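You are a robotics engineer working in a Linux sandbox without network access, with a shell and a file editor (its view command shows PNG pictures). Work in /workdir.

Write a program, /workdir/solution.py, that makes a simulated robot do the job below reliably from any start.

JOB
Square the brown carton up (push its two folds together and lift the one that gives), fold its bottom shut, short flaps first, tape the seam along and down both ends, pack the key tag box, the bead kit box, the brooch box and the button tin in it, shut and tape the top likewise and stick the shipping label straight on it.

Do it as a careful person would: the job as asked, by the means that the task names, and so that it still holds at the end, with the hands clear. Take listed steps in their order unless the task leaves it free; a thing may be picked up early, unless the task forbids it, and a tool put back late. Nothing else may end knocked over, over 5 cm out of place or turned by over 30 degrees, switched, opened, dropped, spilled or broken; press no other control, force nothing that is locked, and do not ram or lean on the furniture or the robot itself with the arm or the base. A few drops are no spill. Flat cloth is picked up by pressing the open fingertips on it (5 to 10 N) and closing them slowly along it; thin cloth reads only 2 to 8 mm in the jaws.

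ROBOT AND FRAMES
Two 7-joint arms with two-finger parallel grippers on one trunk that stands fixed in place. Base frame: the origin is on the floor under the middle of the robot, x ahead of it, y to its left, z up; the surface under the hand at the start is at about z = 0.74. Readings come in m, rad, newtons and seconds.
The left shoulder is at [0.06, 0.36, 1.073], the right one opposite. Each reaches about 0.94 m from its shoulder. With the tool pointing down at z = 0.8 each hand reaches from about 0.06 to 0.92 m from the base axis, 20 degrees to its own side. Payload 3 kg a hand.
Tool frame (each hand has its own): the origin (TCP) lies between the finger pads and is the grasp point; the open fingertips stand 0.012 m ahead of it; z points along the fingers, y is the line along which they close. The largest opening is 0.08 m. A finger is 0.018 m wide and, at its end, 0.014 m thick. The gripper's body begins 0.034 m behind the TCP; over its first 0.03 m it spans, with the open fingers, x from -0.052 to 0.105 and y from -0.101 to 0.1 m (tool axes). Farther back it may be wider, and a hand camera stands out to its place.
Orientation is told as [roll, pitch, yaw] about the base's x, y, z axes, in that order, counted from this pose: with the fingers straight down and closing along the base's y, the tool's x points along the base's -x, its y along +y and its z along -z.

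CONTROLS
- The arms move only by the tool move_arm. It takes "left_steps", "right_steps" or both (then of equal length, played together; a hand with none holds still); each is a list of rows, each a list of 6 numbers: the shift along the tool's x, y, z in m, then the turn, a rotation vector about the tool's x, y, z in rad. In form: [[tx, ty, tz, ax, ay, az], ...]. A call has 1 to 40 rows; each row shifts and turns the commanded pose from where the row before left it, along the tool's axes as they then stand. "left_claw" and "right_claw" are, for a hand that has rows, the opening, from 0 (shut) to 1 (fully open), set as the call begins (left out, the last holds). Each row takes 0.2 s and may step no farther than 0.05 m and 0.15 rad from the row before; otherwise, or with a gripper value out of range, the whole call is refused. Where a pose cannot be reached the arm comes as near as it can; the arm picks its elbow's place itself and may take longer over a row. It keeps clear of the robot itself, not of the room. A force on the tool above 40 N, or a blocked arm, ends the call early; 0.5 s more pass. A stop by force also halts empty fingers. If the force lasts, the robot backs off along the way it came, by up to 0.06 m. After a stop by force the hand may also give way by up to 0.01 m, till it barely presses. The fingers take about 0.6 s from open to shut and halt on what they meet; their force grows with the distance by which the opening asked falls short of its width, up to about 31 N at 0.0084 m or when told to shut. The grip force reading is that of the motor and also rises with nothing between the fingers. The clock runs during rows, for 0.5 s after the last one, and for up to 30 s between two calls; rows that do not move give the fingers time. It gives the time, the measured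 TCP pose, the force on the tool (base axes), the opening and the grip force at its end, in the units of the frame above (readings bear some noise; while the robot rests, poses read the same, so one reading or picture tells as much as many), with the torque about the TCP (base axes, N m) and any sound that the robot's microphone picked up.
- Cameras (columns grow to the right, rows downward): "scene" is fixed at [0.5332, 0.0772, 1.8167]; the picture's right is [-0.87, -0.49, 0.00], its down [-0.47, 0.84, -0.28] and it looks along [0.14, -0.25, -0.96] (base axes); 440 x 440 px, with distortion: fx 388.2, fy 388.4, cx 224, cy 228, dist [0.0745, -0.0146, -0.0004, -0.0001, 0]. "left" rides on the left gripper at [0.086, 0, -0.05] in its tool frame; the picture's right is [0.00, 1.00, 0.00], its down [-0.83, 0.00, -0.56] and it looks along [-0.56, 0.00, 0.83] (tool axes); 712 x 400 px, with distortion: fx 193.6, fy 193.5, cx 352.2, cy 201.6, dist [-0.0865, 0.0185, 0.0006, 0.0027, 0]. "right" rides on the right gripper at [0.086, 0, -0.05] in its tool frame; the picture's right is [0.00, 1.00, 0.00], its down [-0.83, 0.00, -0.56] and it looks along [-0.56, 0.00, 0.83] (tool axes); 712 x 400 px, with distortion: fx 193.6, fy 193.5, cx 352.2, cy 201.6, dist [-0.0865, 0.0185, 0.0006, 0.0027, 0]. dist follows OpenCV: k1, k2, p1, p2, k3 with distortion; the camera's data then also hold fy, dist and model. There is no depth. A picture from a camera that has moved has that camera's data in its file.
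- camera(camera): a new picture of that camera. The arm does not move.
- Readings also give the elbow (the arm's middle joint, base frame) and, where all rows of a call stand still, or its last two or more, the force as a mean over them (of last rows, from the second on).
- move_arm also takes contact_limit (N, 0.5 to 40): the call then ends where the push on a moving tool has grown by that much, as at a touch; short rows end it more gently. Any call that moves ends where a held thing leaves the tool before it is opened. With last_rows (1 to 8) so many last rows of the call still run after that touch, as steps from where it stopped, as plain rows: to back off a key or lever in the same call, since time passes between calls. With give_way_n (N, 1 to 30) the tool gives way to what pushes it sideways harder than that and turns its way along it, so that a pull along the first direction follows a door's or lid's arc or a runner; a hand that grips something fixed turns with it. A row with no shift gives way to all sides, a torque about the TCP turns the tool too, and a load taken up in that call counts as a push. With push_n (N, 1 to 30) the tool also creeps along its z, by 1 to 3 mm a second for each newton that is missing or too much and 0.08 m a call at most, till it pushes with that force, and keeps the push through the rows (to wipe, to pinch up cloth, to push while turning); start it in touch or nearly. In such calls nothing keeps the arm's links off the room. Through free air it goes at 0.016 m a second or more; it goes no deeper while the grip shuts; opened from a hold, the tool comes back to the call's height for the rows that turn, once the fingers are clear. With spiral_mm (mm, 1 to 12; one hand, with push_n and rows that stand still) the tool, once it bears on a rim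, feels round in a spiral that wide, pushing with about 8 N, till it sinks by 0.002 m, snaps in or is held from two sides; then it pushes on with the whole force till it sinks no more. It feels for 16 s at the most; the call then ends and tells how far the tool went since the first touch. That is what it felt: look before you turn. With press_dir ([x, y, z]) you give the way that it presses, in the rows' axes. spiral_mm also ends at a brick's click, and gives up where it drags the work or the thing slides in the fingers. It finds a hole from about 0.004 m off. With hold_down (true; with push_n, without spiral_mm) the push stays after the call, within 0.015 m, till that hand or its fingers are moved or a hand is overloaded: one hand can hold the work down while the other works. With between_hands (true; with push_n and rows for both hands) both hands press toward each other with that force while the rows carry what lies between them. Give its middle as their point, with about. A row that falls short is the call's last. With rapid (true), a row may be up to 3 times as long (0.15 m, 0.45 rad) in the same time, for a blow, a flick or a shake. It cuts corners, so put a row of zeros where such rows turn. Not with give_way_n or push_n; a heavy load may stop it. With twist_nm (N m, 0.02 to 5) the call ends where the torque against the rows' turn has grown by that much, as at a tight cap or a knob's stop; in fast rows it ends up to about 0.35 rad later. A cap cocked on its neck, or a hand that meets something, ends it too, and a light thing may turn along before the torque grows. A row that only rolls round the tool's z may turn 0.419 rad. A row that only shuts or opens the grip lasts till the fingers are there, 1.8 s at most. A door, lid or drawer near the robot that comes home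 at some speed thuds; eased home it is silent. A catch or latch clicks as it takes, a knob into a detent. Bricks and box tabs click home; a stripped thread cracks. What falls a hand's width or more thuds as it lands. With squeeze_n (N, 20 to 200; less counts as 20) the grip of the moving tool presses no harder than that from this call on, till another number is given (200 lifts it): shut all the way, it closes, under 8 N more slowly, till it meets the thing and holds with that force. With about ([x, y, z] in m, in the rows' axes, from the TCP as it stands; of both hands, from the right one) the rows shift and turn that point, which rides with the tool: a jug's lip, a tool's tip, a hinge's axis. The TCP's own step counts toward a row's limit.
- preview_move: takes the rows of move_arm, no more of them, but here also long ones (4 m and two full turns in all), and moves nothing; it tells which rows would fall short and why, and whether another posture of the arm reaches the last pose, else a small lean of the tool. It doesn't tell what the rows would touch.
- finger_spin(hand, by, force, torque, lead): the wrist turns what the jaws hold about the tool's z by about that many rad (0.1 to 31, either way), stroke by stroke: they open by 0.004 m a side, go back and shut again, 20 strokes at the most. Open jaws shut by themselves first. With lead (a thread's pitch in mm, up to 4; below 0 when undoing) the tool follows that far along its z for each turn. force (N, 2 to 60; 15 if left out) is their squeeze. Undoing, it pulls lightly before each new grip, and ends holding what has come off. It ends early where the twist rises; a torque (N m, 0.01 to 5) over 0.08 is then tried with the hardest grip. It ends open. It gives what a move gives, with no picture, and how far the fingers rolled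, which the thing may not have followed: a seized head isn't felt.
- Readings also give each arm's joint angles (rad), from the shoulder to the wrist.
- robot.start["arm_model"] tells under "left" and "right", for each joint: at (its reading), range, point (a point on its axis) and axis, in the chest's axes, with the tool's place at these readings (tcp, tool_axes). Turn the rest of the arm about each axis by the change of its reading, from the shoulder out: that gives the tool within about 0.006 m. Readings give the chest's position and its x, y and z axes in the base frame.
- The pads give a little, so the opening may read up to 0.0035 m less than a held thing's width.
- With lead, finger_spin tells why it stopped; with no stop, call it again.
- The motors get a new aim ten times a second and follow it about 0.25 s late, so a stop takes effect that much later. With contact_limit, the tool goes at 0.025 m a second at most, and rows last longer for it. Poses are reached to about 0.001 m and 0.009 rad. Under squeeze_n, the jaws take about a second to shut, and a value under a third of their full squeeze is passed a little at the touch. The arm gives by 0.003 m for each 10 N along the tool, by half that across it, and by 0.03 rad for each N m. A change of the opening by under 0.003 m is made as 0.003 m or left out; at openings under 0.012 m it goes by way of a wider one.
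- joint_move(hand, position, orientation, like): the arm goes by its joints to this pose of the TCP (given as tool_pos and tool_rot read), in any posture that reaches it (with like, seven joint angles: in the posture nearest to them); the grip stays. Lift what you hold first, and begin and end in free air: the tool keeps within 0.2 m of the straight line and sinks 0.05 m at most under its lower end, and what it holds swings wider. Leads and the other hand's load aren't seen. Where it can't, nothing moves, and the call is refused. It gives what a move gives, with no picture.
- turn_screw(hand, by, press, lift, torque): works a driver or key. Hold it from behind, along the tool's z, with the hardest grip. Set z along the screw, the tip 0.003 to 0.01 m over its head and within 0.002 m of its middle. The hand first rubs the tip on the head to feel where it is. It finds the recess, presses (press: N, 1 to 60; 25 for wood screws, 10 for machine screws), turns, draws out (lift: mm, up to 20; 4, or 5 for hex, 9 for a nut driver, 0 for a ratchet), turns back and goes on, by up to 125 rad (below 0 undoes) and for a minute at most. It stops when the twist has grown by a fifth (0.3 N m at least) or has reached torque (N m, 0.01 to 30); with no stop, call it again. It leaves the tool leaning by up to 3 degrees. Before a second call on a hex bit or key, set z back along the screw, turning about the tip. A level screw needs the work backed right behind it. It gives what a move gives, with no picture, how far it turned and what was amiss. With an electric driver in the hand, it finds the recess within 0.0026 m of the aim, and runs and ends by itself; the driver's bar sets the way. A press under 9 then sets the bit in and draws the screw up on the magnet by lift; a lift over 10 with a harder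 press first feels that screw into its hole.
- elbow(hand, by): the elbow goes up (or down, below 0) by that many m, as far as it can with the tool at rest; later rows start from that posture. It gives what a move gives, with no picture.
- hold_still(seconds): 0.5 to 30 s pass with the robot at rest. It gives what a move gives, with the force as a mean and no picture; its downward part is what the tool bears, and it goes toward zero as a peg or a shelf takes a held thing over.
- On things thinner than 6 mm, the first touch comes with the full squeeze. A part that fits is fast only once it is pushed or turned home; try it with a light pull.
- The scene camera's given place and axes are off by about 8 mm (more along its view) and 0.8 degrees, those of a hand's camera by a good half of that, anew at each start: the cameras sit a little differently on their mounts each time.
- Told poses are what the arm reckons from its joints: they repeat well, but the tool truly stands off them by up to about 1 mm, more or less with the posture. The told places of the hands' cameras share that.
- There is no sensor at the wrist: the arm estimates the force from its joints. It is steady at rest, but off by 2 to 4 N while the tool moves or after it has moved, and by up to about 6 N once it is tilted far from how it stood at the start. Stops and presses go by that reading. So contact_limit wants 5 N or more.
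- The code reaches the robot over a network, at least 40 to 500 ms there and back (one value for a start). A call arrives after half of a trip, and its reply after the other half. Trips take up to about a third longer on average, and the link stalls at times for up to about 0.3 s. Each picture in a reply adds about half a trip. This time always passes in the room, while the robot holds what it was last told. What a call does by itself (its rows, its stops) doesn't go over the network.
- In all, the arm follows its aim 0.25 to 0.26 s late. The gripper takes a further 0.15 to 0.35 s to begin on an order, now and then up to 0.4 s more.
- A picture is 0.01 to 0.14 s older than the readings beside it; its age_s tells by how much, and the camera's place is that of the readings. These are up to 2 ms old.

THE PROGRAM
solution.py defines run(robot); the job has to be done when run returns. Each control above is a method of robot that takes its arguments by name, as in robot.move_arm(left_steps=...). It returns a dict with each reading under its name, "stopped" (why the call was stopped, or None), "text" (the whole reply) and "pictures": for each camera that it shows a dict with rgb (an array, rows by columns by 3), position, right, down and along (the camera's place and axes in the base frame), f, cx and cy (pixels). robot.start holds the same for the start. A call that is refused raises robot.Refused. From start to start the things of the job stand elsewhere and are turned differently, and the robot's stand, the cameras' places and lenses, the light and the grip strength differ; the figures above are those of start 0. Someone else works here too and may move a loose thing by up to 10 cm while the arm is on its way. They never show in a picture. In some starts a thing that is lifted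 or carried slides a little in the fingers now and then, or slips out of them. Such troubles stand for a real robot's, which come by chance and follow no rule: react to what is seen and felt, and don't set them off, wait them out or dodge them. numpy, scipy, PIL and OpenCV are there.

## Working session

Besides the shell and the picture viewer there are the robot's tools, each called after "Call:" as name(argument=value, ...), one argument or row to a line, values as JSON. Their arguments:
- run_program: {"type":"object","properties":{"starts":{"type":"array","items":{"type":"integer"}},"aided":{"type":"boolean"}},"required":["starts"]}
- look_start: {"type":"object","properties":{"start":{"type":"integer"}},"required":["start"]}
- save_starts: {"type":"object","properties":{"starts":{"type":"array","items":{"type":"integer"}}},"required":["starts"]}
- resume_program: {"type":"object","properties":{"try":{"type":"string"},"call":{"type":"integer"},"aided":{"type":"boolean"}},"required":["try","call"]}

Start 0 reads:
time_s: 0.0
left_tool_pos: [0.6273, 0.1596, 1.0513]
left_tool_rot: [-0.002, -0.002, 0.0]
left_contact_force: [0.0, 0.0, 0.0]
left_torque: [0.0, 0.0, 0.0]
left_width: 0.08
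left_gripper_force: 0.0
left_joint angles: [0.213, 0.178, 0.134, 1.894, -0.026, 1.07, 0.358]
left_elbow: [0.1909, 0.3199, 1.37]
right_tool_pos: [0.5371, -0.2519, 1.0351]
right_tool_rot: [0.0, 0.0, 0.0]
right_contact_force: [0.0, 0.0, 0.0]
right_torque: [0.0, 0.0, 0.0]
right_width: 0.08
right_gripper_force: 0.1
right_joint angles: [0.124, -0.133, 0.098, 2.32, 0.016, 0.953, 0.211]
right_elbow: [0.0988, -0.3471, 1.397]
chest position: [0.0, 0.0, 1.0731]
chest axes: [[1.0, 0.0, 0.0], [0.0, 1.0, 0.0], [0.0, 0.0, 1.0]]
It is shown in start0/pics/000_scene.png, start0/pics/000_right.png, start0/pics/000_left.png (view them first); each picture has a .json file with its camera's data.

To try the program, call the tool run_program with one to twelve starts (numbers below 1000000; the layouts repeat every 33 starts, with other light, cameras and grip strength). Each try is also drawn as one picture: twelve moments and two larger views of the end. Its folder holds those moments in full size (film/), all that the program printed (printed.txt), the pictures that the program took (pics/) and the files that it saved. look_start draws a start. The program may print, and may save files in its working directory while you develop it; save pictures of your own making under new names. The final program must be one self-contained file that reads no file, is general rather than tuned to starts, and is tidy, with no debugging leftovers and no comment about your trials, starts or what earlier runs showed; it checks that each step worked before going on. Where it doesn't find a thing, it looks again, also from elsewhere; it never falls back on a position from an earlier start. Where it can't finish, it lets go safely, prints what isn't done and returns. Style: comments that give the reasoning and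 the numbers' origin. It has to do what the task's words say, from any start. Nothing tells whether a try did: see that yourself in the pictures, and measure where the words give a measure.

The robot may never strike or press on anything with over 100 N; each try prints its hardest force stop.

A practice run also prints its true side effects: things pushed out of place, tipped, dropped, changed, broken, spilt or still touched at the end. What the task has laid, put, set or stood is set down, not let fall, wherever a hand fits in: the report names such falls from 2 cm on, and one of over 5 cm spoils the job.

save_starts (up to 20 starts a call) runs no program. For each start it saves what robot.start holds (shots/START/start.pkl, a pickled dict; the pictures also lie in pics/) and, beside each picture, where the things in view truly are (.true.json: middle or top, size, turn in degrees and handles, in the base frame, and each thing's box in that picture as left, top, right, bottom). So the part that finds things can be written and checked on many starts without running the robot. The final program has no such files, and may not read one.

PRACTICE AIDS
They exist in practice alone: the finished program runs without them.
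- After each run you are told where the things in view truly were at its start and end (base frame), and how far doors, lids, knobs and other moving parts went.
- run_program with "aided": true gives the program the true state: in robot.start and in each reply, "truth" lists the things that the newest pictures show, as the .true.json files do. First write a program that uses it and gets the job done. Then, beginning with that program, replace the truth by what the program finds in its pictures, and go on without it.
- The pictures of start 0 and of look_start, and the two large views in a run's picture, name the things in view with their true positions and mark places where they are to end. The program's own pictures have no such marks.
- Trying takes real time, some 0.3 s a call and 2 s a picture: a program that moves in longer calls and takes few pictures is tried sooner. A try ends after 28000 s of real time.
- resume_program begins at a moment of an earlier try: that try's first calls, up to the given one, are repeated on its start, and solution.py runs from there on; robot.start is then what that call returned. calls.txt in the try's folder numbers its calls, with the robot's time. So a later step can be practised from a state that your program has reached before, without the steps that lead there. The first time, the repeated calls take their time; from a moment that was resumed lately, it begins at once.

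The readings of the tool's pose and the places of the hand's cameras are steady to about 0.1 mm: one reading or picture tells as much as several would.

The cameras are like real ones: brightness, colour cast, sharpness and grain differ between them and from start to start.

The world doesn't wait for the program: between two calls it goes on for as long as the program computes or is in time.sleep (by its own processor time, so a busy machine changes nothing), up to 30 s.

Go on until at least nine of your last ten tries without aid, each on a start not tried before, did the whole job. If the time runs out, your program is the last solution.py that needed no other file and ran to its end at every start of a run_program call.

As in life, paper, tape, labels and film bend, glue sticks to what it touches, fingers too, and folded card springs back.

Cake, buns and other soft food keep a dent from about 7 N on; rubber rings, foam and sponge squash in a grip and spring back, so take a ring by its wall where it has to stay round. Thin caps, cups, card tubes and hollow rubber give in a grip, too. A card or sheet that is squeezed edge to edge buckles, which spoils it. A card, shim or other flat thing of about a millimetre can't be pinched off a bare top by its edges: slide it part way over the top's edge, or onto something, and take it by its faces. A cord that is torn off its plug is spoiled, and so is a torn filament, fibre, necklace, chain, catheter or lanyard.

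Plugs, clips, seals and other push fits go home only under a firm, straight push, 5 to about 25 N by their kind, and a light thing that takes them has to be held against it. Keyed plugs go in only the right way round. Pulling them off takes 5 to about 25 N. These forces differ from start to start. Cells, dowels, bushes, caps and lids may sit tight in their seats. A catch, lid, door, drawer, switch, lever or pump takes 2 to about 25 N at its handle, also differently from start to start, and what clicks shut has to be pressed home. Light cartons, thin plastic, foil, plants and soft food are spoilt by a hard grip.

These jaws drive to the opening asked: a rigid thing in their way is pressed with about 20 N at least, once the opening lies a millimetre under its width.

```bash
cd /workdir; ls -laR . | head -50; cat start0/pics/*.json; nproc; free -g; python3 --version; pip list 2>/dev/null
```

```text
.:
total 16
drwxr-xr-x  4 agent agent 4096 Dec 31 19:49 .
drwxr-xr-x 22 root  root  4096 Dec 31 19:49 ..
drwxr-xr-x  2 agent agent 4096 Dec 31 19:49 pics
drwxr-xr-x  3 agent agent 4096 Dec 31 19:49 start0

./pics:
total 8
drwxr-xr-x 2 agent agent 4096 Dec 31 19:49 .
drwxr-xr-x 4 agent agent 4096 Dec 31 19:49 ..

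./start0:
total 12
drwxr-xr-x 3 agent agent 4096 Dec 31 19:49 .
drwxr-xr-x 4 agent agent 4096 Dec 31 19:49 ..
drwxr-xr-x 2 agent agent 4096 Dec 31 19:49 pics

./start0/pics:
total 1080
drwxr-xr-x 2 agent agent   4096 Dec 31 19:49 .
drwxr-xr-x 3 agent agent   4096 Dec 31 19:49 ..
-rw-r--r-- 1 agent agent    273 Jan  1  1970 000_left.json
-rw-r--r-- 1 agent agent 426603 Jan  1  1970 000_left.png
-rw-r--r-- 1 agent agent    274 Jan  1  1970 000_right.json
-rw-r--r-- 1 agent agent 347235 Jan  1  1970 000_right.png
-rw-r--r-- 1 agent agent    278 Jan  1  1970 000_scene.json
-rw-r--r-- 1 agent agent 305012 Jan  1  1970 000_scene.png
{"position": [0.5403, 0.1614, 1.1017], "right": [-0.0016, 1.0, -0.0007], "down": [0.8254, 0.0017, 0.5645], "along": [0.5645, 0.0002, -0.8254], "f": 193.6, "cx": 352.2, "cy": 201.6, "fy": 193.5, "dist": [-0.0865, 0.0185, 0.0006, 0.0027, 0], "model": "radial", "age_s": 0.03}{"position": [0.4508, -0.2523, 1.0873], "right": [-0.0006, 1.0, 0.0002], "down": [0.8262, 0.0003, 0.5634], "along": [0.5634, 0.0005, -0.8262], "f": 193.6, "cx": 352.2, "cy": 201.6, "fy": 193.5, "dist": [-0.0865, 0.0185, 0.0006, 0.0027, 0], "model": "radial", "age_s": 0.041}{"position": [0.5332, 0.0772, 1.8167], "right": [-0.8711, -0.4912, 0.0], "down": [-0.4712, 0.8356, -0.2824], "along": [0.1387, -0.246, -0.9593], "f": 388.2, "cx": 224.0, "cy": 228.0, "fy": 388.4, "dist": [0.0745, -0.0146, -0.0004, -0.0001, 0], "model": "radial", "age_s": 0.067}2
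               total        used        free      shared  buff/cache   available
Mem:               3           0           3           0           0           3
Swap:              0           0           0
Python 3.13.15
```

View /workdir/start0/pics/000_scene.png

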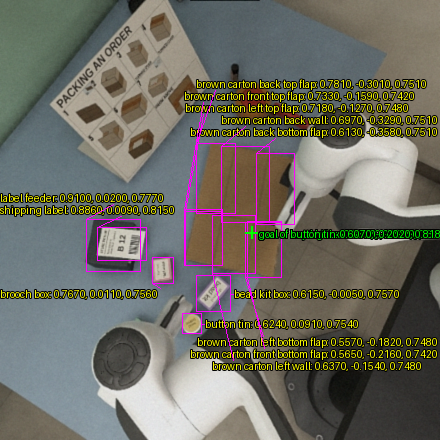

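View /workdir/start0/pics/000_right.png

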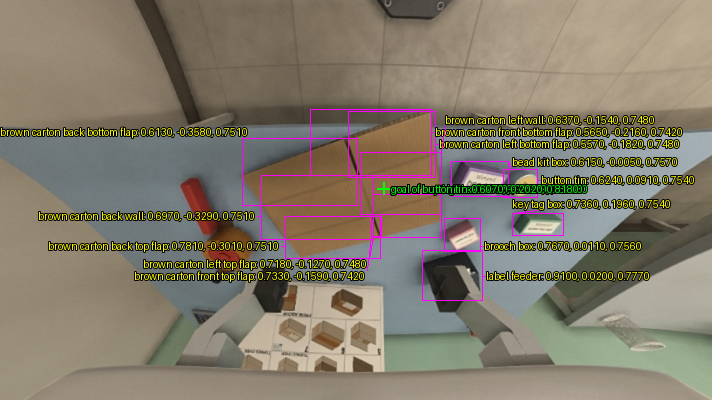

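View /workdir/start0/pics/000_left.png

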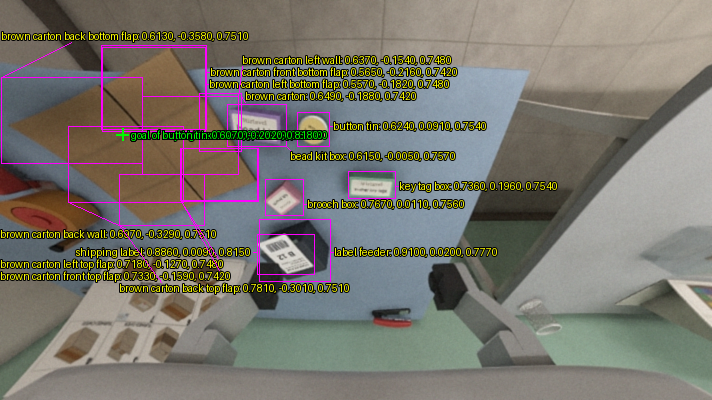

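Call:
save_starts(
  starts=[0,1,2,3,4,5,6,7,8,9,10,11,12,13,14,15,16,17,18,19],
)

```text
shots/0: start.pkl, pics/000_scene.true.json, pics/000_right.true.json, pics/000_left.true.json
shots/1: start.pkl, pics/000_scene.true.json, pics/000_right.true.json, pics/000_left.true.json
shots/2: start.pkl, pics/000_scene.true.json, pics/000_right.true.json, pics/000_left.true.json
shots/3: start.pkl, pics/000_scene.true.json, pics/000_right.true.json, pics/000_left.true.json
shots/4: start.pkl, pics/000_scene.true.json, pics/000_right.true.json, pics/000_left.true.json
shots/5: start.pkl, pics/000_scene.true.json, pics/000_right.true.json, pics/000_left.true.json
shots/6: start.pkl, pics/000_scene.true.json, pics/000_right.true.json, pics/000_left.true.json
shots/7: start.pkl, pics/000_scene.true.json, pics/000_right.true.json, pics/000_left.true.json
shots/8: start.pkl, pics/000_scene.true.json, pics/000_right.true.json, pics/000_left.true.json
shots/9: start.pkl, pics/000_scene.true.json, pics/000_right.true.json, pics/000_left.true.json
shots/10: start.pkl, pics/000_scene.true.json, pics/000_right.true.json, pics/000_left.true.json
shots/11: start.pkl, pics/000_scene.true.json, pics/000_right.true.json, pics/000_left.true.json
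shots/12: start.pkl, pics/000_scene.true.json, pics/000_right.true.json, pics/000_left.true.json
shots/13: start.pkl, pics/000_scene.true.json, pics/000_right.true.json, pics/000_left.true.json
shots/14: start.pkl, pics/000_scene.true.json, pics/000_right.true.json, pics/000_left.true.json
shots/15: start.pkl, pics/000_scene.true.json, pics/000_right.true.json, pics/000_left.true.json
shots/16: start.pkl, pics/000_scene.true.json, pics/000_right.true.json, pics/000_left.true.json
shots/17: start.pkl, pics/000_scene.true.json, pics/000_right.true.json, pics/000_left.true.json
shots/18: start.pkl, pics/000_scene.true.json, pics/000_right.true.json, pics/000_left.true.json
shots/19: start.pkl, pics/000_scene.true.json, pics/000_right.true.json, pics/000_left.true.json
```

Call:
look_start(
  start=1,
)

```text
time_s: 0.0
left_tool_pos: [0.553, 0.2039, 1.0158]
left_tool_rot: [0.0, 0.0, -0.002]
left_contact_force: [0.0, 0.0, 0.0]
left_torque: [0.0, 0.0, 0.0]
left_width: 0.08
left_gripper_force: 0.0
left_joint angles: [0.187, -0.026, 0.12, 2.251, 0.003, 0.916, 0.302]
left_elbow: [0.131, 0.337, 1.391]
right_tool_pos: [0.5186, -0.2481, 1.0049]
right_tool_rot: [0.0, 0.0, 0.0]
right_contact_force: [0.0, 0.0, 0.0]
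right_torque: [0.0, 0.0, 0.0]
right_width: 0.08
right_gripper_force: 0.0
right_joint angles: [0.145, -0.14, 0.094, 2.414, 0.017, 0.867, 0.227]
right_elbow: [0.096, -0.3468, 1.3971]
chest position: [-0.0001, 0.0, 1.073]
chest axes: [[1.0, 0.0, 0.0], [0.0, 1.0, 0.0], [0.0, 0.0, 1.0]]
pictures: runs/002_start1/pics/000_scene.png, runs/002_start1/pics/000_right.png, runs/002_start1/pics/000_left.png
```

```bash
cd /workdir; ls -R shots/0 runs; cat shots/0/pics/000_scene.true.json | python3 -m json.tool | tr -d ' \n' | sed 's/},/},\n/g'; echo; python3 -c "
import pickle
s=pickle.load(open('shots/0/start.pkl','rb'))
for k,v in s.items():
    if k=='pictures':
        for c,p in v.items():
            print(c,{a:(b if a!='rgb' else b.shape) for a,b in p.items()})
    else: print(k,repr(v))
"
```

```text
runs:
002_start1

runs/002_start1:
pics

runs/002_start1/pics:
000_left.json
000_left.png
000_right.json
000_right.png
000_scene.json
000_scene.png

shots/0:
pics
start.pkl

shots/0/pics:
000_left.json
000_left.png
000_left.true.json
000_right.json
000_right.png
000_right.true.json
000_scene.json
000_scene.png
000_scene.true.json
{"time_s":0.0,"things":[{"name":"browncarton","centre":[0.649,-0.188,0.742],"size":[0.22,0.101,0.004],"yaw":-71.0,"tilt":0,"foot_top_z":[0.74,0.743]},
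{"name":"keytagbox","centre":[0.736,0.196,0.754],"size":[0.09,0.045,0.028],"yaw":87.0,"tilt":0,"foot_top_z":[0.74,0.768]},
{"name":"browncartoninside","top":[0.607,-0.202,0.818],"size":[0.208,0.138],"yaw":-71.0},
{"name":"beadkitbox","centre":[0.615,-0.005,0.757],"size":[0.085,0.048,0.034],"yaw":81.0,"tilt":0,"foot_top_z":[0.74,0.774],"box":[196,275,230,311]},
{"name":"broochbox","centre":[0.767,0.011,0.756],"size":[0.06,0.05,0.032],"yaw":-52.0,"tilt":0,"foot_top_z":[0.74,0.772],"box":[152,257,173,283]},
{"name":"buttontin","centre":[0.624,0.091,0.754],"size":[0.051,0.051,0.028],"yaw":59.0,"tilt":0,"foot_top_z":[0.74,0.768],"box":[182,313,201,333]},
{"name":"shippinglabel","centre":[0.886,0.009,0.815],"size":[0.076,0.114,0.0],"yaw":-65.0,"tilt":0,"foot_top_z":[0.814,0.816],"box":[97,227,146,260]},
{"name":"browncartonleftbottomflap","centre":[0.557,-0.182,0.748],"handles":[[0.537,-0.214,0.749]],"moves":"turns","axis":[0.32,-0.95,0.03],"pivot":[0.593,-0.17,0.748],"now":0.0,"shut_open":[90.0,0.0],"box":[245,222,281,277]},
{"name":"browncartonfrontbottomflap","centre":[0.565,-0.216,0.742],"handles":[[0.525,-0.192,0.742]],"moves":"turns","axis":[-0.32,0.95,0.0],"pivot":[0.601,-0.204,0.742],"now":0.0,"shut_open":[90.0,0.0],"box":[247,221,281,277]},
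{"name":"browncartonbackbottomflap","centre":[0.613,-0.358,0.751],"handles":[[0.597,-0.402,0.751]],"moves":"turns","axis":[0.32,-0.95,0.0],"pivot":[0.649,-0.346,0.751],"now":0.0,"shut_open":[90.0,0.0],"box":[256,153,294,224]},
{"name":"browncartonleftwall","centre":[0.637,-0.154,0.748],"moves":"turns","axis":[-0.95,-0.32,0.0],"pivot":[0.662,-0.225,0.749],"now":2.0,"shut_open":[90.0,0.0],"box":[212,215,255,273]},
{"name":"browncartonbackwall","centre":[0.697,-0.329,0.751],"moves":"turns","axis":[-0.95,-0.32,0.0],"pivot":[0.733,-0.433,0.749],"now":178.0,"shut_open":[90.0,0.0],"box":[221,146,269,222]},
{"name":"browncartonlefttopflap","centre":[0.718,-0.127,0.748],"handles":[[0.746,-0.117,0.748]],"moves":"turns","axis":[-0.32,0.95,-0.03],"pivot":[0.682,-0.139,0.748],"now":0.0,"shut_open":[90.0,0.0],"box":[185,211,222,265]},
{"name":"browncartonfronttopflap","centre":[0.733,-0.159,0.742],"handles":[[0.761,-0.149,0.742]],"moves":"turns","axis":[0.32,-0.95,0.0],"pivot":[0.697,-0.171,0.742],"now":0.0,"shut_open":[90.0,0.0],"box":[184,209,222,265]},
{"name":"browncartonbacktopflap","centre":[0.781,-0.301,0.751],"handles":[[0.81,-0.291,0.751]],"moves":"turns","axis":[-0.32,0.95,0.0],"pivot":[0.745,-0.313,0.751],"now":0.0,"shut_open":[90.0,0.0],"box":[196,143,235,213]},
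{"name":"labelfeeder","centre":[0.91,0.02,0.777],"size":[0.12,0.118,0.075],"yaw":-65.0,"tilt":0,"foot_top_z":[0.74,0.815],"box":[86,219,140,271]}]}
stopped None
text 'time_s: 0.0\nleft_tool_pos: [0.6273, 0.1596, 1.0513]\nleft_tool_rot: [-0.002, -0.002, 0.0]\nleft_contact_force: [0.0, 0.0, 0.0]\nleft_torque: [0.0, 0.0, 0.0]\nleft_width: 0.08\nleft_gripper_force: 0.0\nleft_joint angles: [0.213, 0.178, 0.134, 1.894, -0.026, 1.07, 0.358]\nleft_elbow: [0.1909, 0.3199, 1.37]\nright_tool_pos: [0.5371, -0.2519, 1.0351]\nright_tool_rot: [0.0, 0.0, 0.0]\nright_contact_force: [0.0, 0.0, 0.0]\nright_torque: [0.0, 0.0, 0.0]\nright_width: 0.08\nright_gripper_force: 0.1\nright_joint angles: [0.124, -0.133, 0.098, 2.32, 0.016, 0.953, 0.211]\nright_elbow: [0.0988, -0.3471, 1.397]\nchest position: [0.0, 0.0, 1.0731]\nchest axes: [[1.0, 0.0, 0.0], [0.0, 1.0, 0.0], [0.0, 0.0, 1.0]]'
time_s 0.0
left_tool_pos [0.6273, 0.1596, 1.0513]
left_tool_rot [-0.002, -0.002, 0.0]
left_contact_force [0.0, 0.0, 0.0]
left_torque [0.0, 0.0, 0.0]
left_width 0.08
left_gripper_force 0.0
left_joint angles [0.213, 0.178, 0.134, 1.894, -0.026, 1.07, 0.358]
left_elbow [0.1909, 0.3199, 1.37]
right_tool_pos [0.5371, -0.2519, 1.0351]
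right_tool_rot [0.0, 0.0, 0.0]
right_contact_force [0.0, 0.0, 0.0]
right_torque [0.0, 0.0, 0.0]
right_width 0.08
right_gripper_force 0.1
right_joint angles [0.124, -0.133, 0.098, 2.32, 0.016, 0.953, 0.211]
right_elbow [0.0988, -0.3471, 1.397]
chest position [0.0, 0.0, 1.0731]
chest axes [[1.0, 0.0, 0.0], [0.0, 1.0, 0.0], [0.0, 0.0, 1.0]]
scene {'position': array([0.5332, 0.0772, 1.8167]), 'right': array([-0.8711, -0.4912,  0.    ]), 'down': array([-0.4712,  0.8356, -0.2824]), 'along': array([ 0.1387, -0.246 , -0.9593]), 'f': 388.2, 'cx': 224.0, 'cy': 228.0, 'fy': 388.4, 'dist': array([ 0.0745, -0.0146, -0.0004, -0.0001,  0.    ]), 'model': 'radial', 'age_s': 0.067, 'rgb': (440, 440, 3)}
right {'position': array([ 0.4508, -0.2523,  1.0873]), 'right': array([-6.e-04,  1.e+00,  2.e-04]), 'down': array([8.262e-01, 3.000e-04, 5.634e-01]), 'along': array([ 5.634e-01,  5.000e-04, -8.262e-01]), 'f': 193.6, 'cx': 352.2, 'cy': 201.6, 'fy': 193.5, 'dist': array([-0.0865,  0.0185,  0.0006,  0.0027,  0.    ]), 'model': 'radial', 'age_s': 0.041, 'rgb': (400, 712, 3)}
left {'position': array([0.5403, 0.1614, 1.1017]), 'right': array([-1.6e-03,  1.0e+00, -7.0e-04]), 'down': array([0.8254, 0.0017, 0.5645]), 'along': array([ 5.645e-01,  2.000e-04, -8.254e-01]), 'f': 193.6, 'cx': 352.2, 'cy': 201.6, 'fy': 193.5, 'dist': array([-0.0865,  0.0185,  0.0006,  0.0027,  0.    ]), 'model': 'radial', 'age_s': 0.03, 'rgb': (400, 712, 3)}
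arm_model {'left': {'at': [0.21276, 0.17802, 0.13369, 1.89351, -0.02618, 1.07041, 0.35779], 'range': [[-2.86234, 2.86234], [-1.72788, 1.72788], [-2.86234, 2.86234], [0.10472, 3.03687], [-2.86234, 2.86234], [-0.57596, 3.12414], [-3.64774, 2.07694]], 'point': [[0.06, 0.36, 0.0], [0.06, 0.36, 0.0], [0.1147, 0.3482, 0.311], [0.191, 0.3204, 0.2965], [0.5447, 0.1908, 0.1852], [0.5447, 0.1908, 0.1852], [0.6272, 0.1599, 0.0783]], 'axis': [[0.0, 0.0, -1.0], [0.2112, 0.9774, 0.0], [-0.1731, 0.0374, -0.9842], [0.3376, 0.941, -0.0236], [-0.8226, 0.3071, 0.4786], [0.3494, 0.937, -0.0007], [-0.0011, 0.0011, 1.0]], 'slides': [False, False, False, False, False, False, False], 'tcp': [0.6273, 0.1598, -0.0217], 'tool_axes': [[-1.0, -0.0008, -0.0011], [-0.0008, 1.0, -0.0011], [0.0011, -0.0011, -1.0]]}, 'right': {'at': [0.12339, -0.13195, 0.09756, 2.31972, 0.01588, 0.95347, 0.21066], 'range': [[-2.86234, 2.86234], [-1.72788, 1.72788], [-2.86234, 2.86234], [0.10472, 3.03687], [-2.86234, 2.86234], [-0.57596, 3.12414], [-3.64774, 2.07694]], 'point': [[0.06, -0.36, 0.0], [0.06, -0.36, 0.0], [0.0187, -0.3651, 0.3133], [0.0985, -0.3471, 0.3241], [0.4511, -0.2703, 0.169], [0.4511, -0.2703, 0.169], [0.5371, -0.2519, 0.0619]], 'axis': [[0.0, 0.0, 1.0], [-0.123, 0.9924, 0.0], [-0.1305, -0.0162, 0.9913], [-0.2182, 0.9758, -0.0128], [0.7972, 0.1707, -0.5791], [-0.2093, 0.9779, 0.0001], [-0.0002, 0.0, -1.0]], 'slides': [False, False, False, False, False, False, False], 'tcp': [0.5371, -0.2519, -0.0381], 'tool_axes': [[-1.0, -0.0003, 0.0002], [-0.0003, 1.0, 0.0], [-0.0002, 0.0, -1.0]]}}
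```

```bash
cd /workdir; python3 -c "
import numpy, scipy, cv2, PIL
print(numpy.__version__, scipy.__version__, cv2.__version__, PIL.__version__)
try:
    import matplotlib; print('mpl')
except Exception as e: print(e)
"; cat shots/0/pics/000_right.true.json;echo; cat shots/0/pics/000_left.true.json
```

```text
2.3.5 1.16.1 4.12.0 12.3.0
No module named 'matplotlib'
{"time_s": 0.0, "things": [{"name": "brown carton", "centre": [0.649, -0.188, 0.742], "size": [0.22, 0.101, 0.004], "yaw": -71.0, "tilt": 0, "foot_top_z": [0.74, 0.743]}, {"name": "key tag box", "centre": [0.736, 0.196, 0.754], "size": [0.09, 0.045, 0.028], "yaw": 87.0, "tilt": 0, "foot_top_z": [0.74, 0.768], "box": [512, 213, 563, 235]}, {"name": "brown carton inside", "top": [0.607, -0.202, 0.818], "size": [0.208, 0.138], "yaw": -71.0}, {"name": "bead kit box", "centre": [0.615, -0.005, 0.757], "size": [0.085, 0.048, 0.034], "yaw": 81.0, "tilt": 0, "foot_top_z": [0.74, 0.774], "box": [451, 161, 508, 196]}, {"name": "brooch box", "centre": [0.767, 0.011, 0.756], "size": [0.06, 0.05, 0.032], "yaw": -52.0, "tilt": 0, "foot_top_z": [0.74, 0.772], "box": [444, 218, 480, 251]}, {"name": "button tin", "centre": [0.624, 0.091, 0.754], "size": [0.051, 0.051, 0.028], "yaw": 59.0, "tilt": 0, "foot_top_z": [0.74, 0.768], "box": [503, 169, 537, 197]}, {"name": "shipping label", "centre": [0.886, 0.009, 0.815], "size": [0.076, 0.114, 0.0], "yaw": -65.0, "tilt": 0, "foot_top_z": [0.814, 0.816]}, {"name": "brown carton left bottom flap", "centre": [0.557, -0.182, 0.748], "handles": [[0.537, -0.214, 0.749]], "moves": "turns", "axis": [0.32, -0.95, 0.03], "pivot": [0.593, -0.17, 0.748], "now": 0.0, "shut_open": [90.0, 0.0], "box": [348, 111, 435, 177]}, {"name": "brown carton front bottom flap", "centre": [0.565, -0.216, 0.742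], "handles": [[0.525, -0.192, 0.742]], "moves": "turns", "axis": [-0.32, 0.95, 0.0], "pivot": [0.601, -0.204, 0.742], "now": 0.0, "shut_open": [90.0, 0.0], "box": [310, 109, 431, 175]}, {"name": "brown carton back bottom flap", "centre": [0.613, -0.358, 0.751], "handles": [[0.597, -0.402, 0.751]], "moves": "turns", "axis": [0.32, -0.95, 0.0], "pivot": [0.649, -0.346, 0.751], "now": 0.0, "shut_open": [90.0, 0.0], "box": [242, 138, 357, 205]}, {"name": "brown carton left wall", "centre": [0.637, -0.154, 0.748], "moves": "turns", "axis": [-0.95, -0.32, 0.0], "pivot": [0.662, -0.225, 0.749], "now": 2.0, "shut_open": [90.0, 0.0], "box": [360, 152, 441, 214]}, {"name": "brown carton back wall", "centre": [0.697, -0.329, 0.751], "moves": "turns", "axis": [-0.95, -0.32, 0.0], "pivot": [0.733, -0.433, 0.749], "now": 178.0, "shut_open": [90.0, 0.0], "box": [261, 175, 373, 239]}, {"name": "brown carton left top flap", "centre": [0.718, -0.127, 0.748], "handles": [[0.746, -0.117, 0.748]], "moves": "turns", "axis": [-0.32, 0.95, -0.03], "pivot": [0.682, -0.139, 0.748], "now": 0.0, "shut_open": [90.0, 0.0], "box": [373, 194, 441, 237]}, {"name": "brown carton front top flap", "centre": [0.733, -0.159, 0.742], "handles": [[0.761, -0.149, 0.742]], "moves": "turns", "axis": [0.32, -0.95, 0.0], "pivot": [0.697, -0.171, 0.742], "now": 0.0, "shut_open": [90.0, 0.0], "box": [371, 214, 381, 236]}, {"name": "brown carton back top flap", "centre": [0.781, -0.301, 0.751], "handles": [[0.81, -0.291, 0.751]], "moves": "turns", "axis": [-0.32, 0.95, 0.0], "pivot": [0.745, -0.313, 0.751], "now": 0.0, "shut_open": [90.0, 0.0], "box": [285, 216, 380, 258]}, {"name": "label feeder", "centre": [0.91, 0.02, 0.777], "size": [0.12, 0.118, 0.075], "yaw": -65.0, "tilt": 0, "foot_top_z": [0.74, 0.815], "box":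 [422, 250, 482, 300]}]}
{"time_s": 0.0, "things": [{"name": "brown carton", "centre": [0.649, -0.188, 0.742], "size": [0.22, 0.101, 0.004], "yaw": -71.0, "tilt": 0, "foot_top_z": [0.74, 0.743], "box": [199, 93, 241, 151]}, {"name": "key tag box", "centre": [0.736, 0.196, 0.754], "size": [0.09, 0.045, 0.028], "yaw": 87.0, "tilt": 0, "foot_top_z": [0.74, 0.768], "box": [348, 171, 395, 198]}, {"name": "brown carton inside", "top": [0.607, -0.202, 0.818], "size": [0.208, 0.138], "yaw": -71.0}, {"name": "bead kit box", "centre": [0.615, -0.005, 0.757], "size": [0.085, 0.048, 0.034], "yaw": 81.0, "tilt": 0, "foot_top_z": [0.74, 0.774], "box": [227, 104, 286, 146]}, {"name": "brooch box", "centre": [0.767, 0.011, 0.756], "size": [0.06, 0.05, 0.032], "yaw": -52.0, "tilt": 0, "foot_top_z": [0.74, 0.772], "box": [265, 179, 303, 215]}, {"name": "button tin", "centre": [0.624, 0.091, 0.754], "size": [0.051, 0.051, 0.028], "yaw": 59.0, "tilt": 0, "foot_top_z": [0.74, 0.768], "box": [297, 112, 329, 146]}, {"name": "shipping label", "centre": [0.886, 0.009, 0.815], "size": [0.076, 0.114, 0.0], "yaw": -65.0, "tilt": 0, "foot_top_z": [0.814, 0.816], "box": [257, 234, 314, 274]}, {"name": "brown carton left bottom flap", "centre": [0.557, -0.182, 0.748], "handles": [[0.537, -0.214, 0.749]], "moves": "turns", "axis": [0.32, -0.95, 0.03], "pivot": [0.593, -0.17, 0.748], "now": 0.0, "shut_open": [90.0, 0.0], "box": [102, 47, 205, 131]}, {"name": "brown carton front bottom flap", "centre": [0.565, -0.216, 0.742], "handles": [[0.525, -0.192, 0.742]], "moves": "turns", "axis": [-0.32, 0.95, 0.0], "pivot": [0.601, -0.204, 0.742], "now": 0.0, "shut_open": [90.0, 0.0], "box": [101, 45, 206, 129]}, {"name": "brown carton back bottom flap", "centre": [0.613, -0.358, 0.751], "handles": [[0.597, -0.402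, 0.751]], "moves": "turns", "axis": [0.32, -0.95, 0.0], "pivot": [0.649, -0.346, 0.751], "now": 0.0, "shut_open": [90.0, 0.0], "box": [1, 77, 142, 163]}, {"name": "brown carton left wall", "centre": [0.637, -0.154, 0.748], "moves": "turns", "axis": [-0.95, -0.32, 0.0], "pivot": [0.662, -0.225, 0.749], "now": 2.0, "shut_open": [90.0, 0.0], "box": [142, 96, 238, 174]}, {"name": "brown carton back wall", "centre": [0.697, -0.329, 0.751], "moves": "turns", "axis": [-0.95, -0.32, 0.0], "pivot": [0.733, -0.433, 0.749], "now": 178.0, "shut_open": [90.0, 0.0], "box": [68, 126, 183, 202]}, {"name": "brown carton left top flap", "centre": [0.718, -0.127, 0.748], "handles": [[0.746, -0.117, 0.748]], "moves": "turns", "axis": [-0.32, 0.95, -0.03], "pivot": [0.682, -0.139, 0.748], "now": 0.0, "shut_open": [90.0, 0.0], "box": [180, 148, 257, 200]}, {"name": "brown carton front top flap", "centre": [0.733, -0.159, 0.742], "handles": [[0.761, -0.149, 0.742]], "moves": "turns", "axis": [0.32, -0.95, 0.0], "pivot": [0.697, -0.171, 0.742], "now": 0.0, "shut_open": [90.0, 0.0], "box": [181, 148, 258, 201]}, {"name": "brown carton back top flap", "centre": [0.781, -0.301, 0.751], "handles": [[0.81, -0.291, 0.751]], "moves": "turns", "axis": [-0.32, 0.95, 0.0], "pivot": [0.745, -0.313, 0.751], "now": 0.0, "shut_open": [90.0, 0.0], "box": [119, 174, 204, 225]}, {"name": "label feeder", "centre": [0.91, 0.02, 0.777], "size": [0.12, 0.118, 0.075], "yaw": -65.0, "tilt": 0, "foot_top_z": [0.74, 0.815], "box": [259, 219, 330, 281]}]}
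```

Call:
save_starts(
  starts=[20,21,22,23,24,25,26,27,28,29,30,31,32],
)

```text
shots/20: start.pkl, pics/000_scene.true.json, pics/000_right.true.json, pics/000_left.true.json
shots/21: start.pkl, pics/000_scene.true.json, pics/000_right.true.json, pics/000_left.true.json
shots/22: start.pkl, pics/000_scene.true.json, pics/000_right.true.json, pics/000_left.true.json
shots/23: start.pkl, pics/000_scene.true.json, pics/000_right.true.json, pics/000_left.true.json
shots/24: start.pkl, pics/000_scene.true.json, pics/000_right.true.json, pics/000_left.true.json
shots/25: start.pkl, pics/000_scene.true.json, pics/000_right.true.json, pics/000_left.true.json
shots/26: start.pkl, pics/000_scene.true.json, pics/000_right.true.json, pics/000_left.true.json
shots/27: start.pkl, pics/000_scene.true.json, pics/000_right.true.json, pics/000_left.true.json
shots/28: start.pkl, pics/000_scene.true.json, pics/000_right.true.json, pics/000_left.true.json
shots/29: start.pkl, pics/000_scene.true.json, pics/000_right.true.json, pics/000_left.true.json
shots/30: start.pkl, pics/000_scene.true.json, pics/000_right.true.json, pics/000_left.true.json
shots/31: start.pkl, pics/000_scene.true.json, pics/000_right.true.json, pics/000_left.true.json
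shots/32: start.pkl, pics/000_scene.true.json, pics/000_right.true.json, pics/000_left.true.json
```

```bash
cd /workdir; mkdir -p tmp; cat > mont.py <<'EOF'
import pickle, numpy as np, sys
from PIL import Image, ImageDraw
def load(i): return pickle.load(open(f'shots/{i}/start.pkl','rb'))
if __name__=='__main__':
    ids=list(range(int(sys.argv[1]),int(sys.argv[2])))
    W=4
    im=Image.new('RGB',(440*W,440*((len(ids)+W-1)//W)))
    for k,i in enumerate(ids):
        a=Image.fromarray(load(i)['pictures']['scene']['rgb']); ImageDraw.Draw(a).text((5,5),str(i),fill='yellow')
        im.paste(a,(440*(k%W),440*(k//W)))
    im.save('tmp/m.png')
EOF
python3 mont.py 0 12
```

```text
(no output)
```

View /workdir/tmp/m.png

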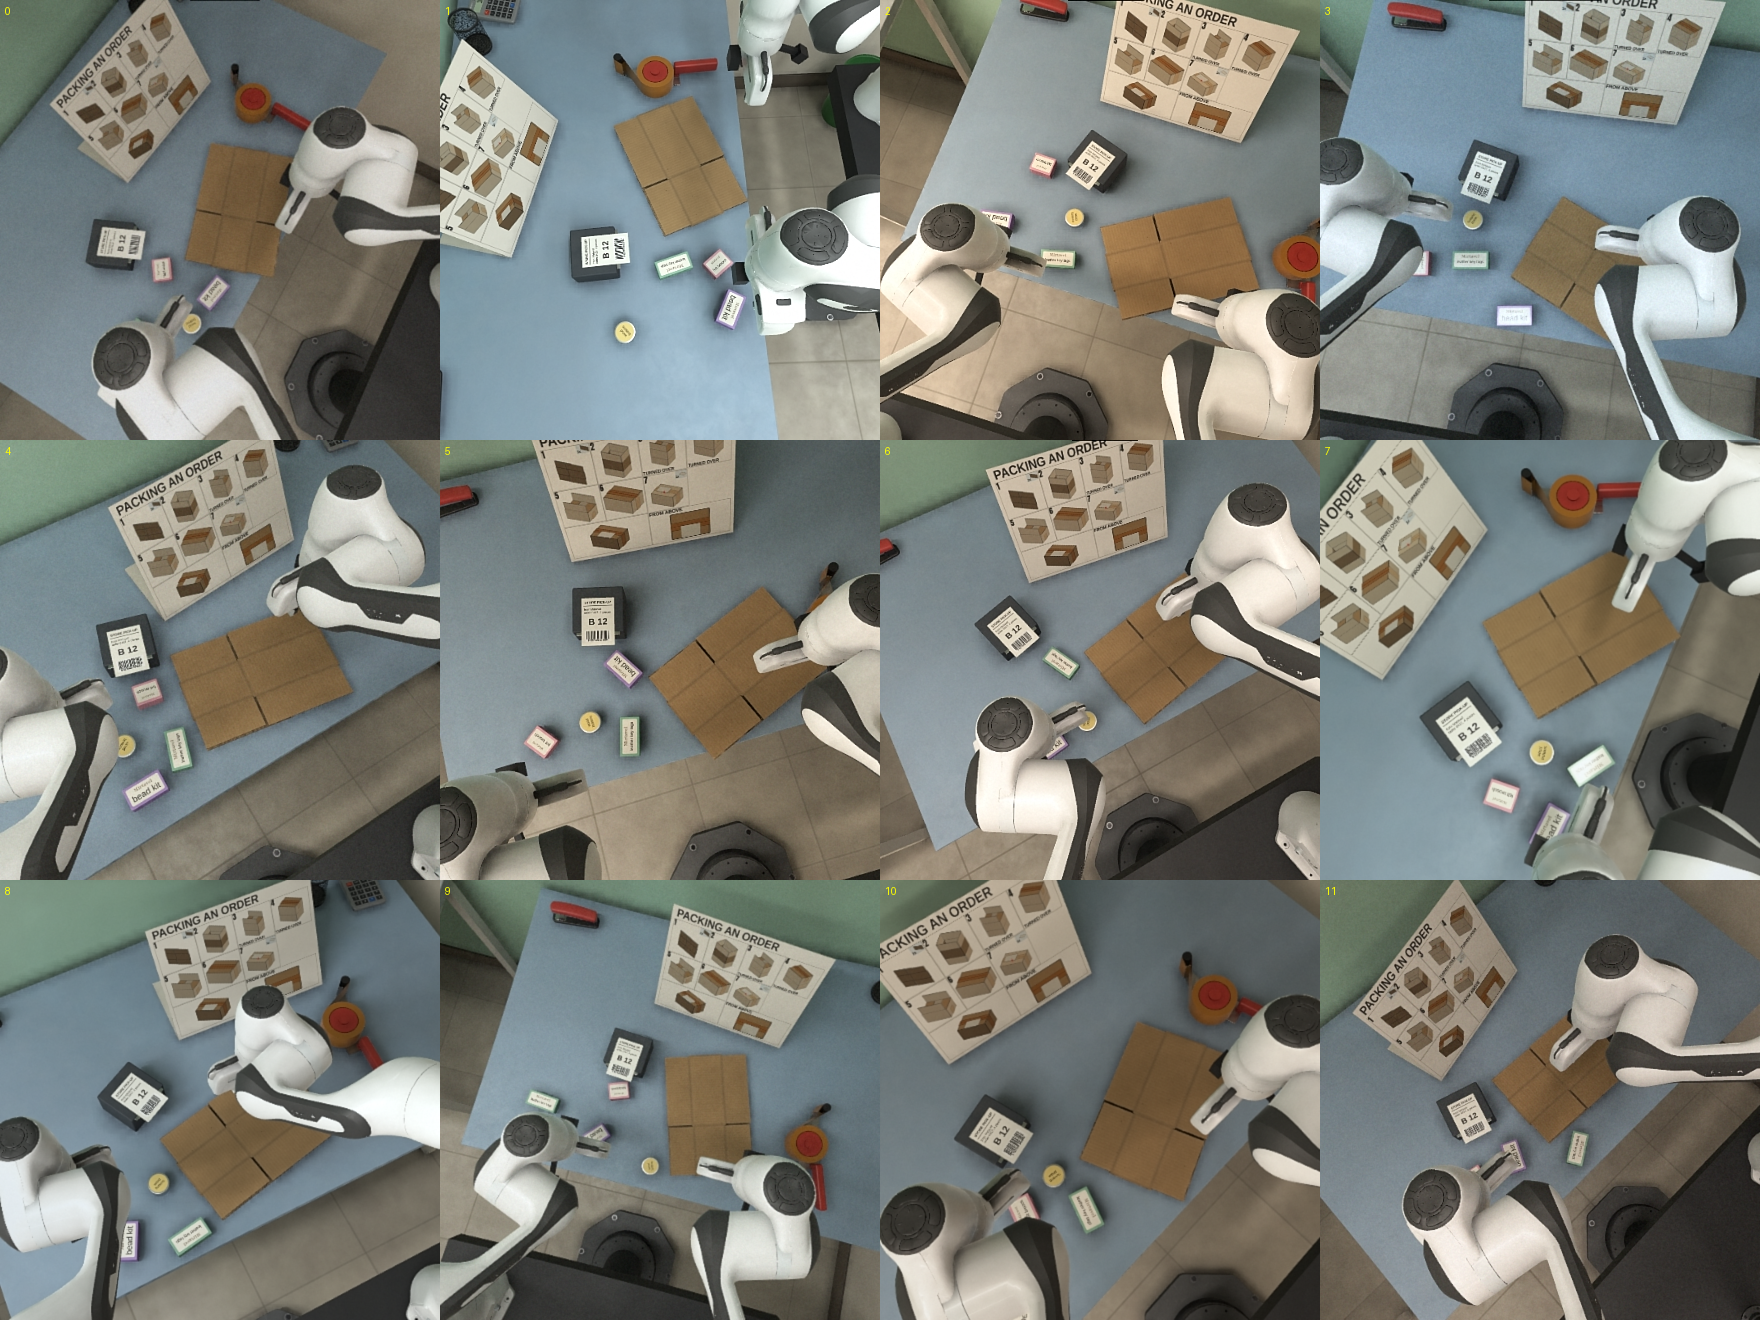

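```bash
cd /workdir; cat > tab.py <<'EOF'
import json
names=set()
for i in range(33):
    T={}
    for c in ('scene','left','right'):
        for t in json.load(open(f'shots/{i}/pics/000_{c}.true.json'))['things']:
            T[t['name']]=t
    names|=set(T)
    def f(n):
        t=T.get(n)
        if not t: return '-'
        c=t.get('centre',t.get('top'))
        return '%.3f %.3f %4d'%(c[0],c[1],t.get('yaw',0))
    print(i,'C',f('brown carton'),T['brown carton']['size'],T['brown carton inside']['size'],T['brown carton inside']['top'][2],'|L',f('shipping label'),'|K',f('key tag box'),'|B',f('bead kit box'),'|Br',f('brooch box'),'|T',f('button tin'))
    if i in (0,1,2,3,4,5): print('    ',[T[n]['size'] for n in ('key tag box','bead kit box','brooch box','button tin','shipping label','label feeder')])
print(names)
EOF
python3 tab.py; python3 mont.py 12 24; cp tmp/m.png tmp/m2.png
```

```text
0 C 0.649 -0.188  -71 [0.22, 0.101, 0.004] [0.208, 0.138] 0.818 |L 0.886 0.009  -65 |K 0.736 0.196   87 |B 0.615 -0.005   81 |Br 0.767 0.011  -52 |T 0.624 0.091   59
     [[0.09, 0.045, 0.028], [0.085, 0.048, 0.034], [0.06, 0.05, 0.032], [0.051, 0.051, 0.028], [0.076, 0.114, 0.0], [0.12, 0.118, 0.075]]
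1 C 0.634 -0.112  -68 [0.22, 0.101, 0.004] [0.208, 0.138] 0.818 |L 0.860 0.084  -86 |K 0.692 0.117   17 |B 0.558 0.233   63 |Br 0.580 0.118 -141 |T 0.818 0.276  -49Traceback (most recent call last):
  File "/workdir/tab.py", line 15, in <module>
    if i in (0,1,2,3,4,5): print('    ',[T[n]['size'] for n in ('key tag box','bead kit box','brooch box','button tin','shipping label','label feeder')])
                                         ~^^^
KeyError: 'label feeder'
```

View /workdir/tmp/m2.png

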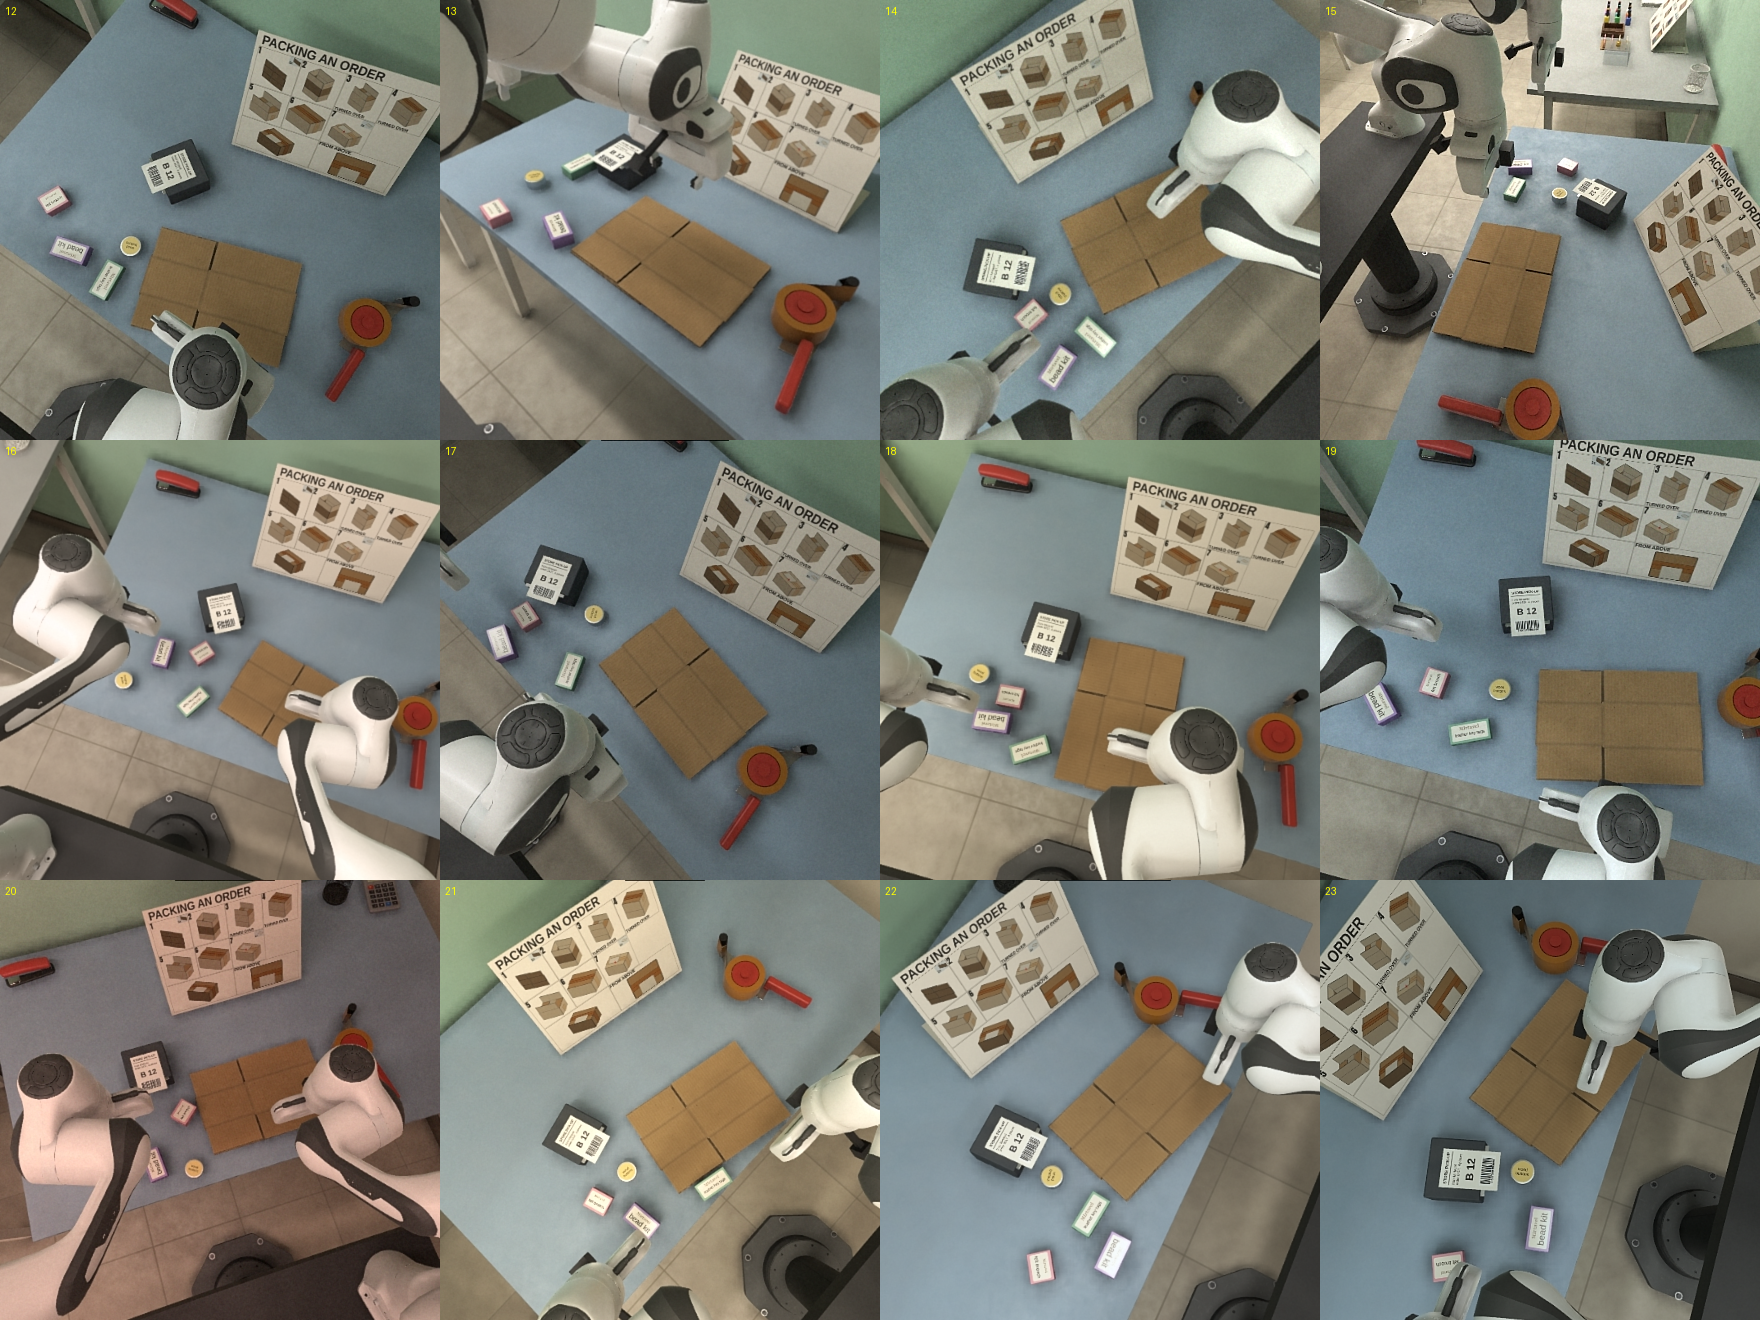

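```bash
cd /workdir; sed -i "s/print('    ',\[T\[n\]\['size'\] for n in/print('    ',[T.get(n,{}).get('size') for n in/" tab.py; python3 tab.py
```

```text
0 C 0.649 -0.188  -71 [0.22, 0.101, 0.004] [0.208, 0.138] 0.818 |L 0.886 0.009  -65 |K 0.736 0.196   87 |B 0.615 -0.005   81 |Br 0.767 0.011  -52 |T 0.624 0.091   59
     [[0.09, 0.045, 0.028], [0.085, 0.048, 0.034], [0.06, 0.05, 0.032], [0.051, 0.051, 0.028], [0.076, 0.114, 0.0], [0.12, 0.118, 0.075]]
1 C 0.634 -0.112  -68 [0.22, 0.101, 0.004] [0.208, 0.138] 0.818 |L 0.860 0.084  -86 |K 0.692 0.117   17 |B 0.558 0.233   63 |Br 0.580 0.118 -141 |T 0.818 0.276  -49
     [[0.09, 0.045, 0.028], [0.085, 0.048, 0.034], [0.06, 0.05, 0.032], [0.051, 0.051, 0.028], [0.076, 0.114, 0.0], None]
2 C 0.661 -0.155  -60 [0.22, 0.101, 0.004] [0.208, 0.138] 0.818 |L 0.852 0.069 -110 |K 0.599 0.080  -76 |B 0.647 0.270   99 |Br 0.834 0.202   87 |T 0.717 0.073 -156
     [[0.09, 0.045, 0.028], [0.085, 0.048, 0.034], [0.06, 0.05, 0.032], [0.051, 0.051, 0.028], [0.076, 0.114, 0.0], [0.12, 0.118, 0.075]]
3 C 0.631 -0.115 -113 [0.22, 0.101, 0.004] [0.208, 0.138] 0.818 |L 0.782 0.137 -100 |K 0.579 0.136  -80 |B 0.465 0.003  -80 |Br 0.550 0.260 -169 |T 0.681 0.151  155
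     [[0.09, 0.045, 0.028], [0.085, 0.048, 0.034], [0.06, 0.05, 0.032], [0.051, 0.051, 0.028], [0.076, 0.114, 0.0], [0.12, 0.118, 0.075]]
4 C 0.578 -0.154  -99 [0.22, 0.101, 0.004] [0.208, 0.138] 0.818 |L 0.746 0.017 -105 |K 0.502 0.026  -16 |B 0.460 0.125  -90 |Br 0.652 0.025   80 |T 0.568 0.123  123
     [[0.09, 0.045, 0.028], [0.085, 0.048, 0.034], [0.06, 0.05, 0.032], [0.051, 0.051, 0.028], [0.076, 0.114, 0.0], [0.12, 0.118, 0.075]]
5 C 0.660 -0.056  -68 [0.22, 0.101, 0.004] [0.208, 0.138] 0.818 |L 0.882 0.167 -104 |K 0.610 0.170  -15 |B 0.768 0.143   32 |Br 0.655 0.369   38 |T 0.668 0.250    3
     [[0.09, 0.045, 0.028], [0.085, 0.048, 0.034], [0.06, 0.05, 0.032], [0.051, 0.051, 0.028], [0.076, 0.114, 0.0], None]
6 C 0.589 -0.212  -79 [0.22, 0.101, 0.004] [0.208, 0.138] 0.818 |L 0.805 0.056  -75 |K 0.690 -0.015   26 |B 0.508 0.109  -82 |Br 0.595 0.210   49 |T 0.521 -0.004  141Traceback (most recent call last):
  File "/workdir/tab.py", line 14, in <module>
    print(i,'C',f('brown carton'),T['brown carton']['size'],T['brown carton inside']['size'],T['brown carton inside']['top'][2],'|L',f('shipping label'),'|K',f('key tag box'),'|B',f('bead kit box'),'|Br',f('brooch box'),'|T',f('button tin'))
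                                  ~^^^^^^^^^^^^^^^^
KeyError: 'brown carton'
```

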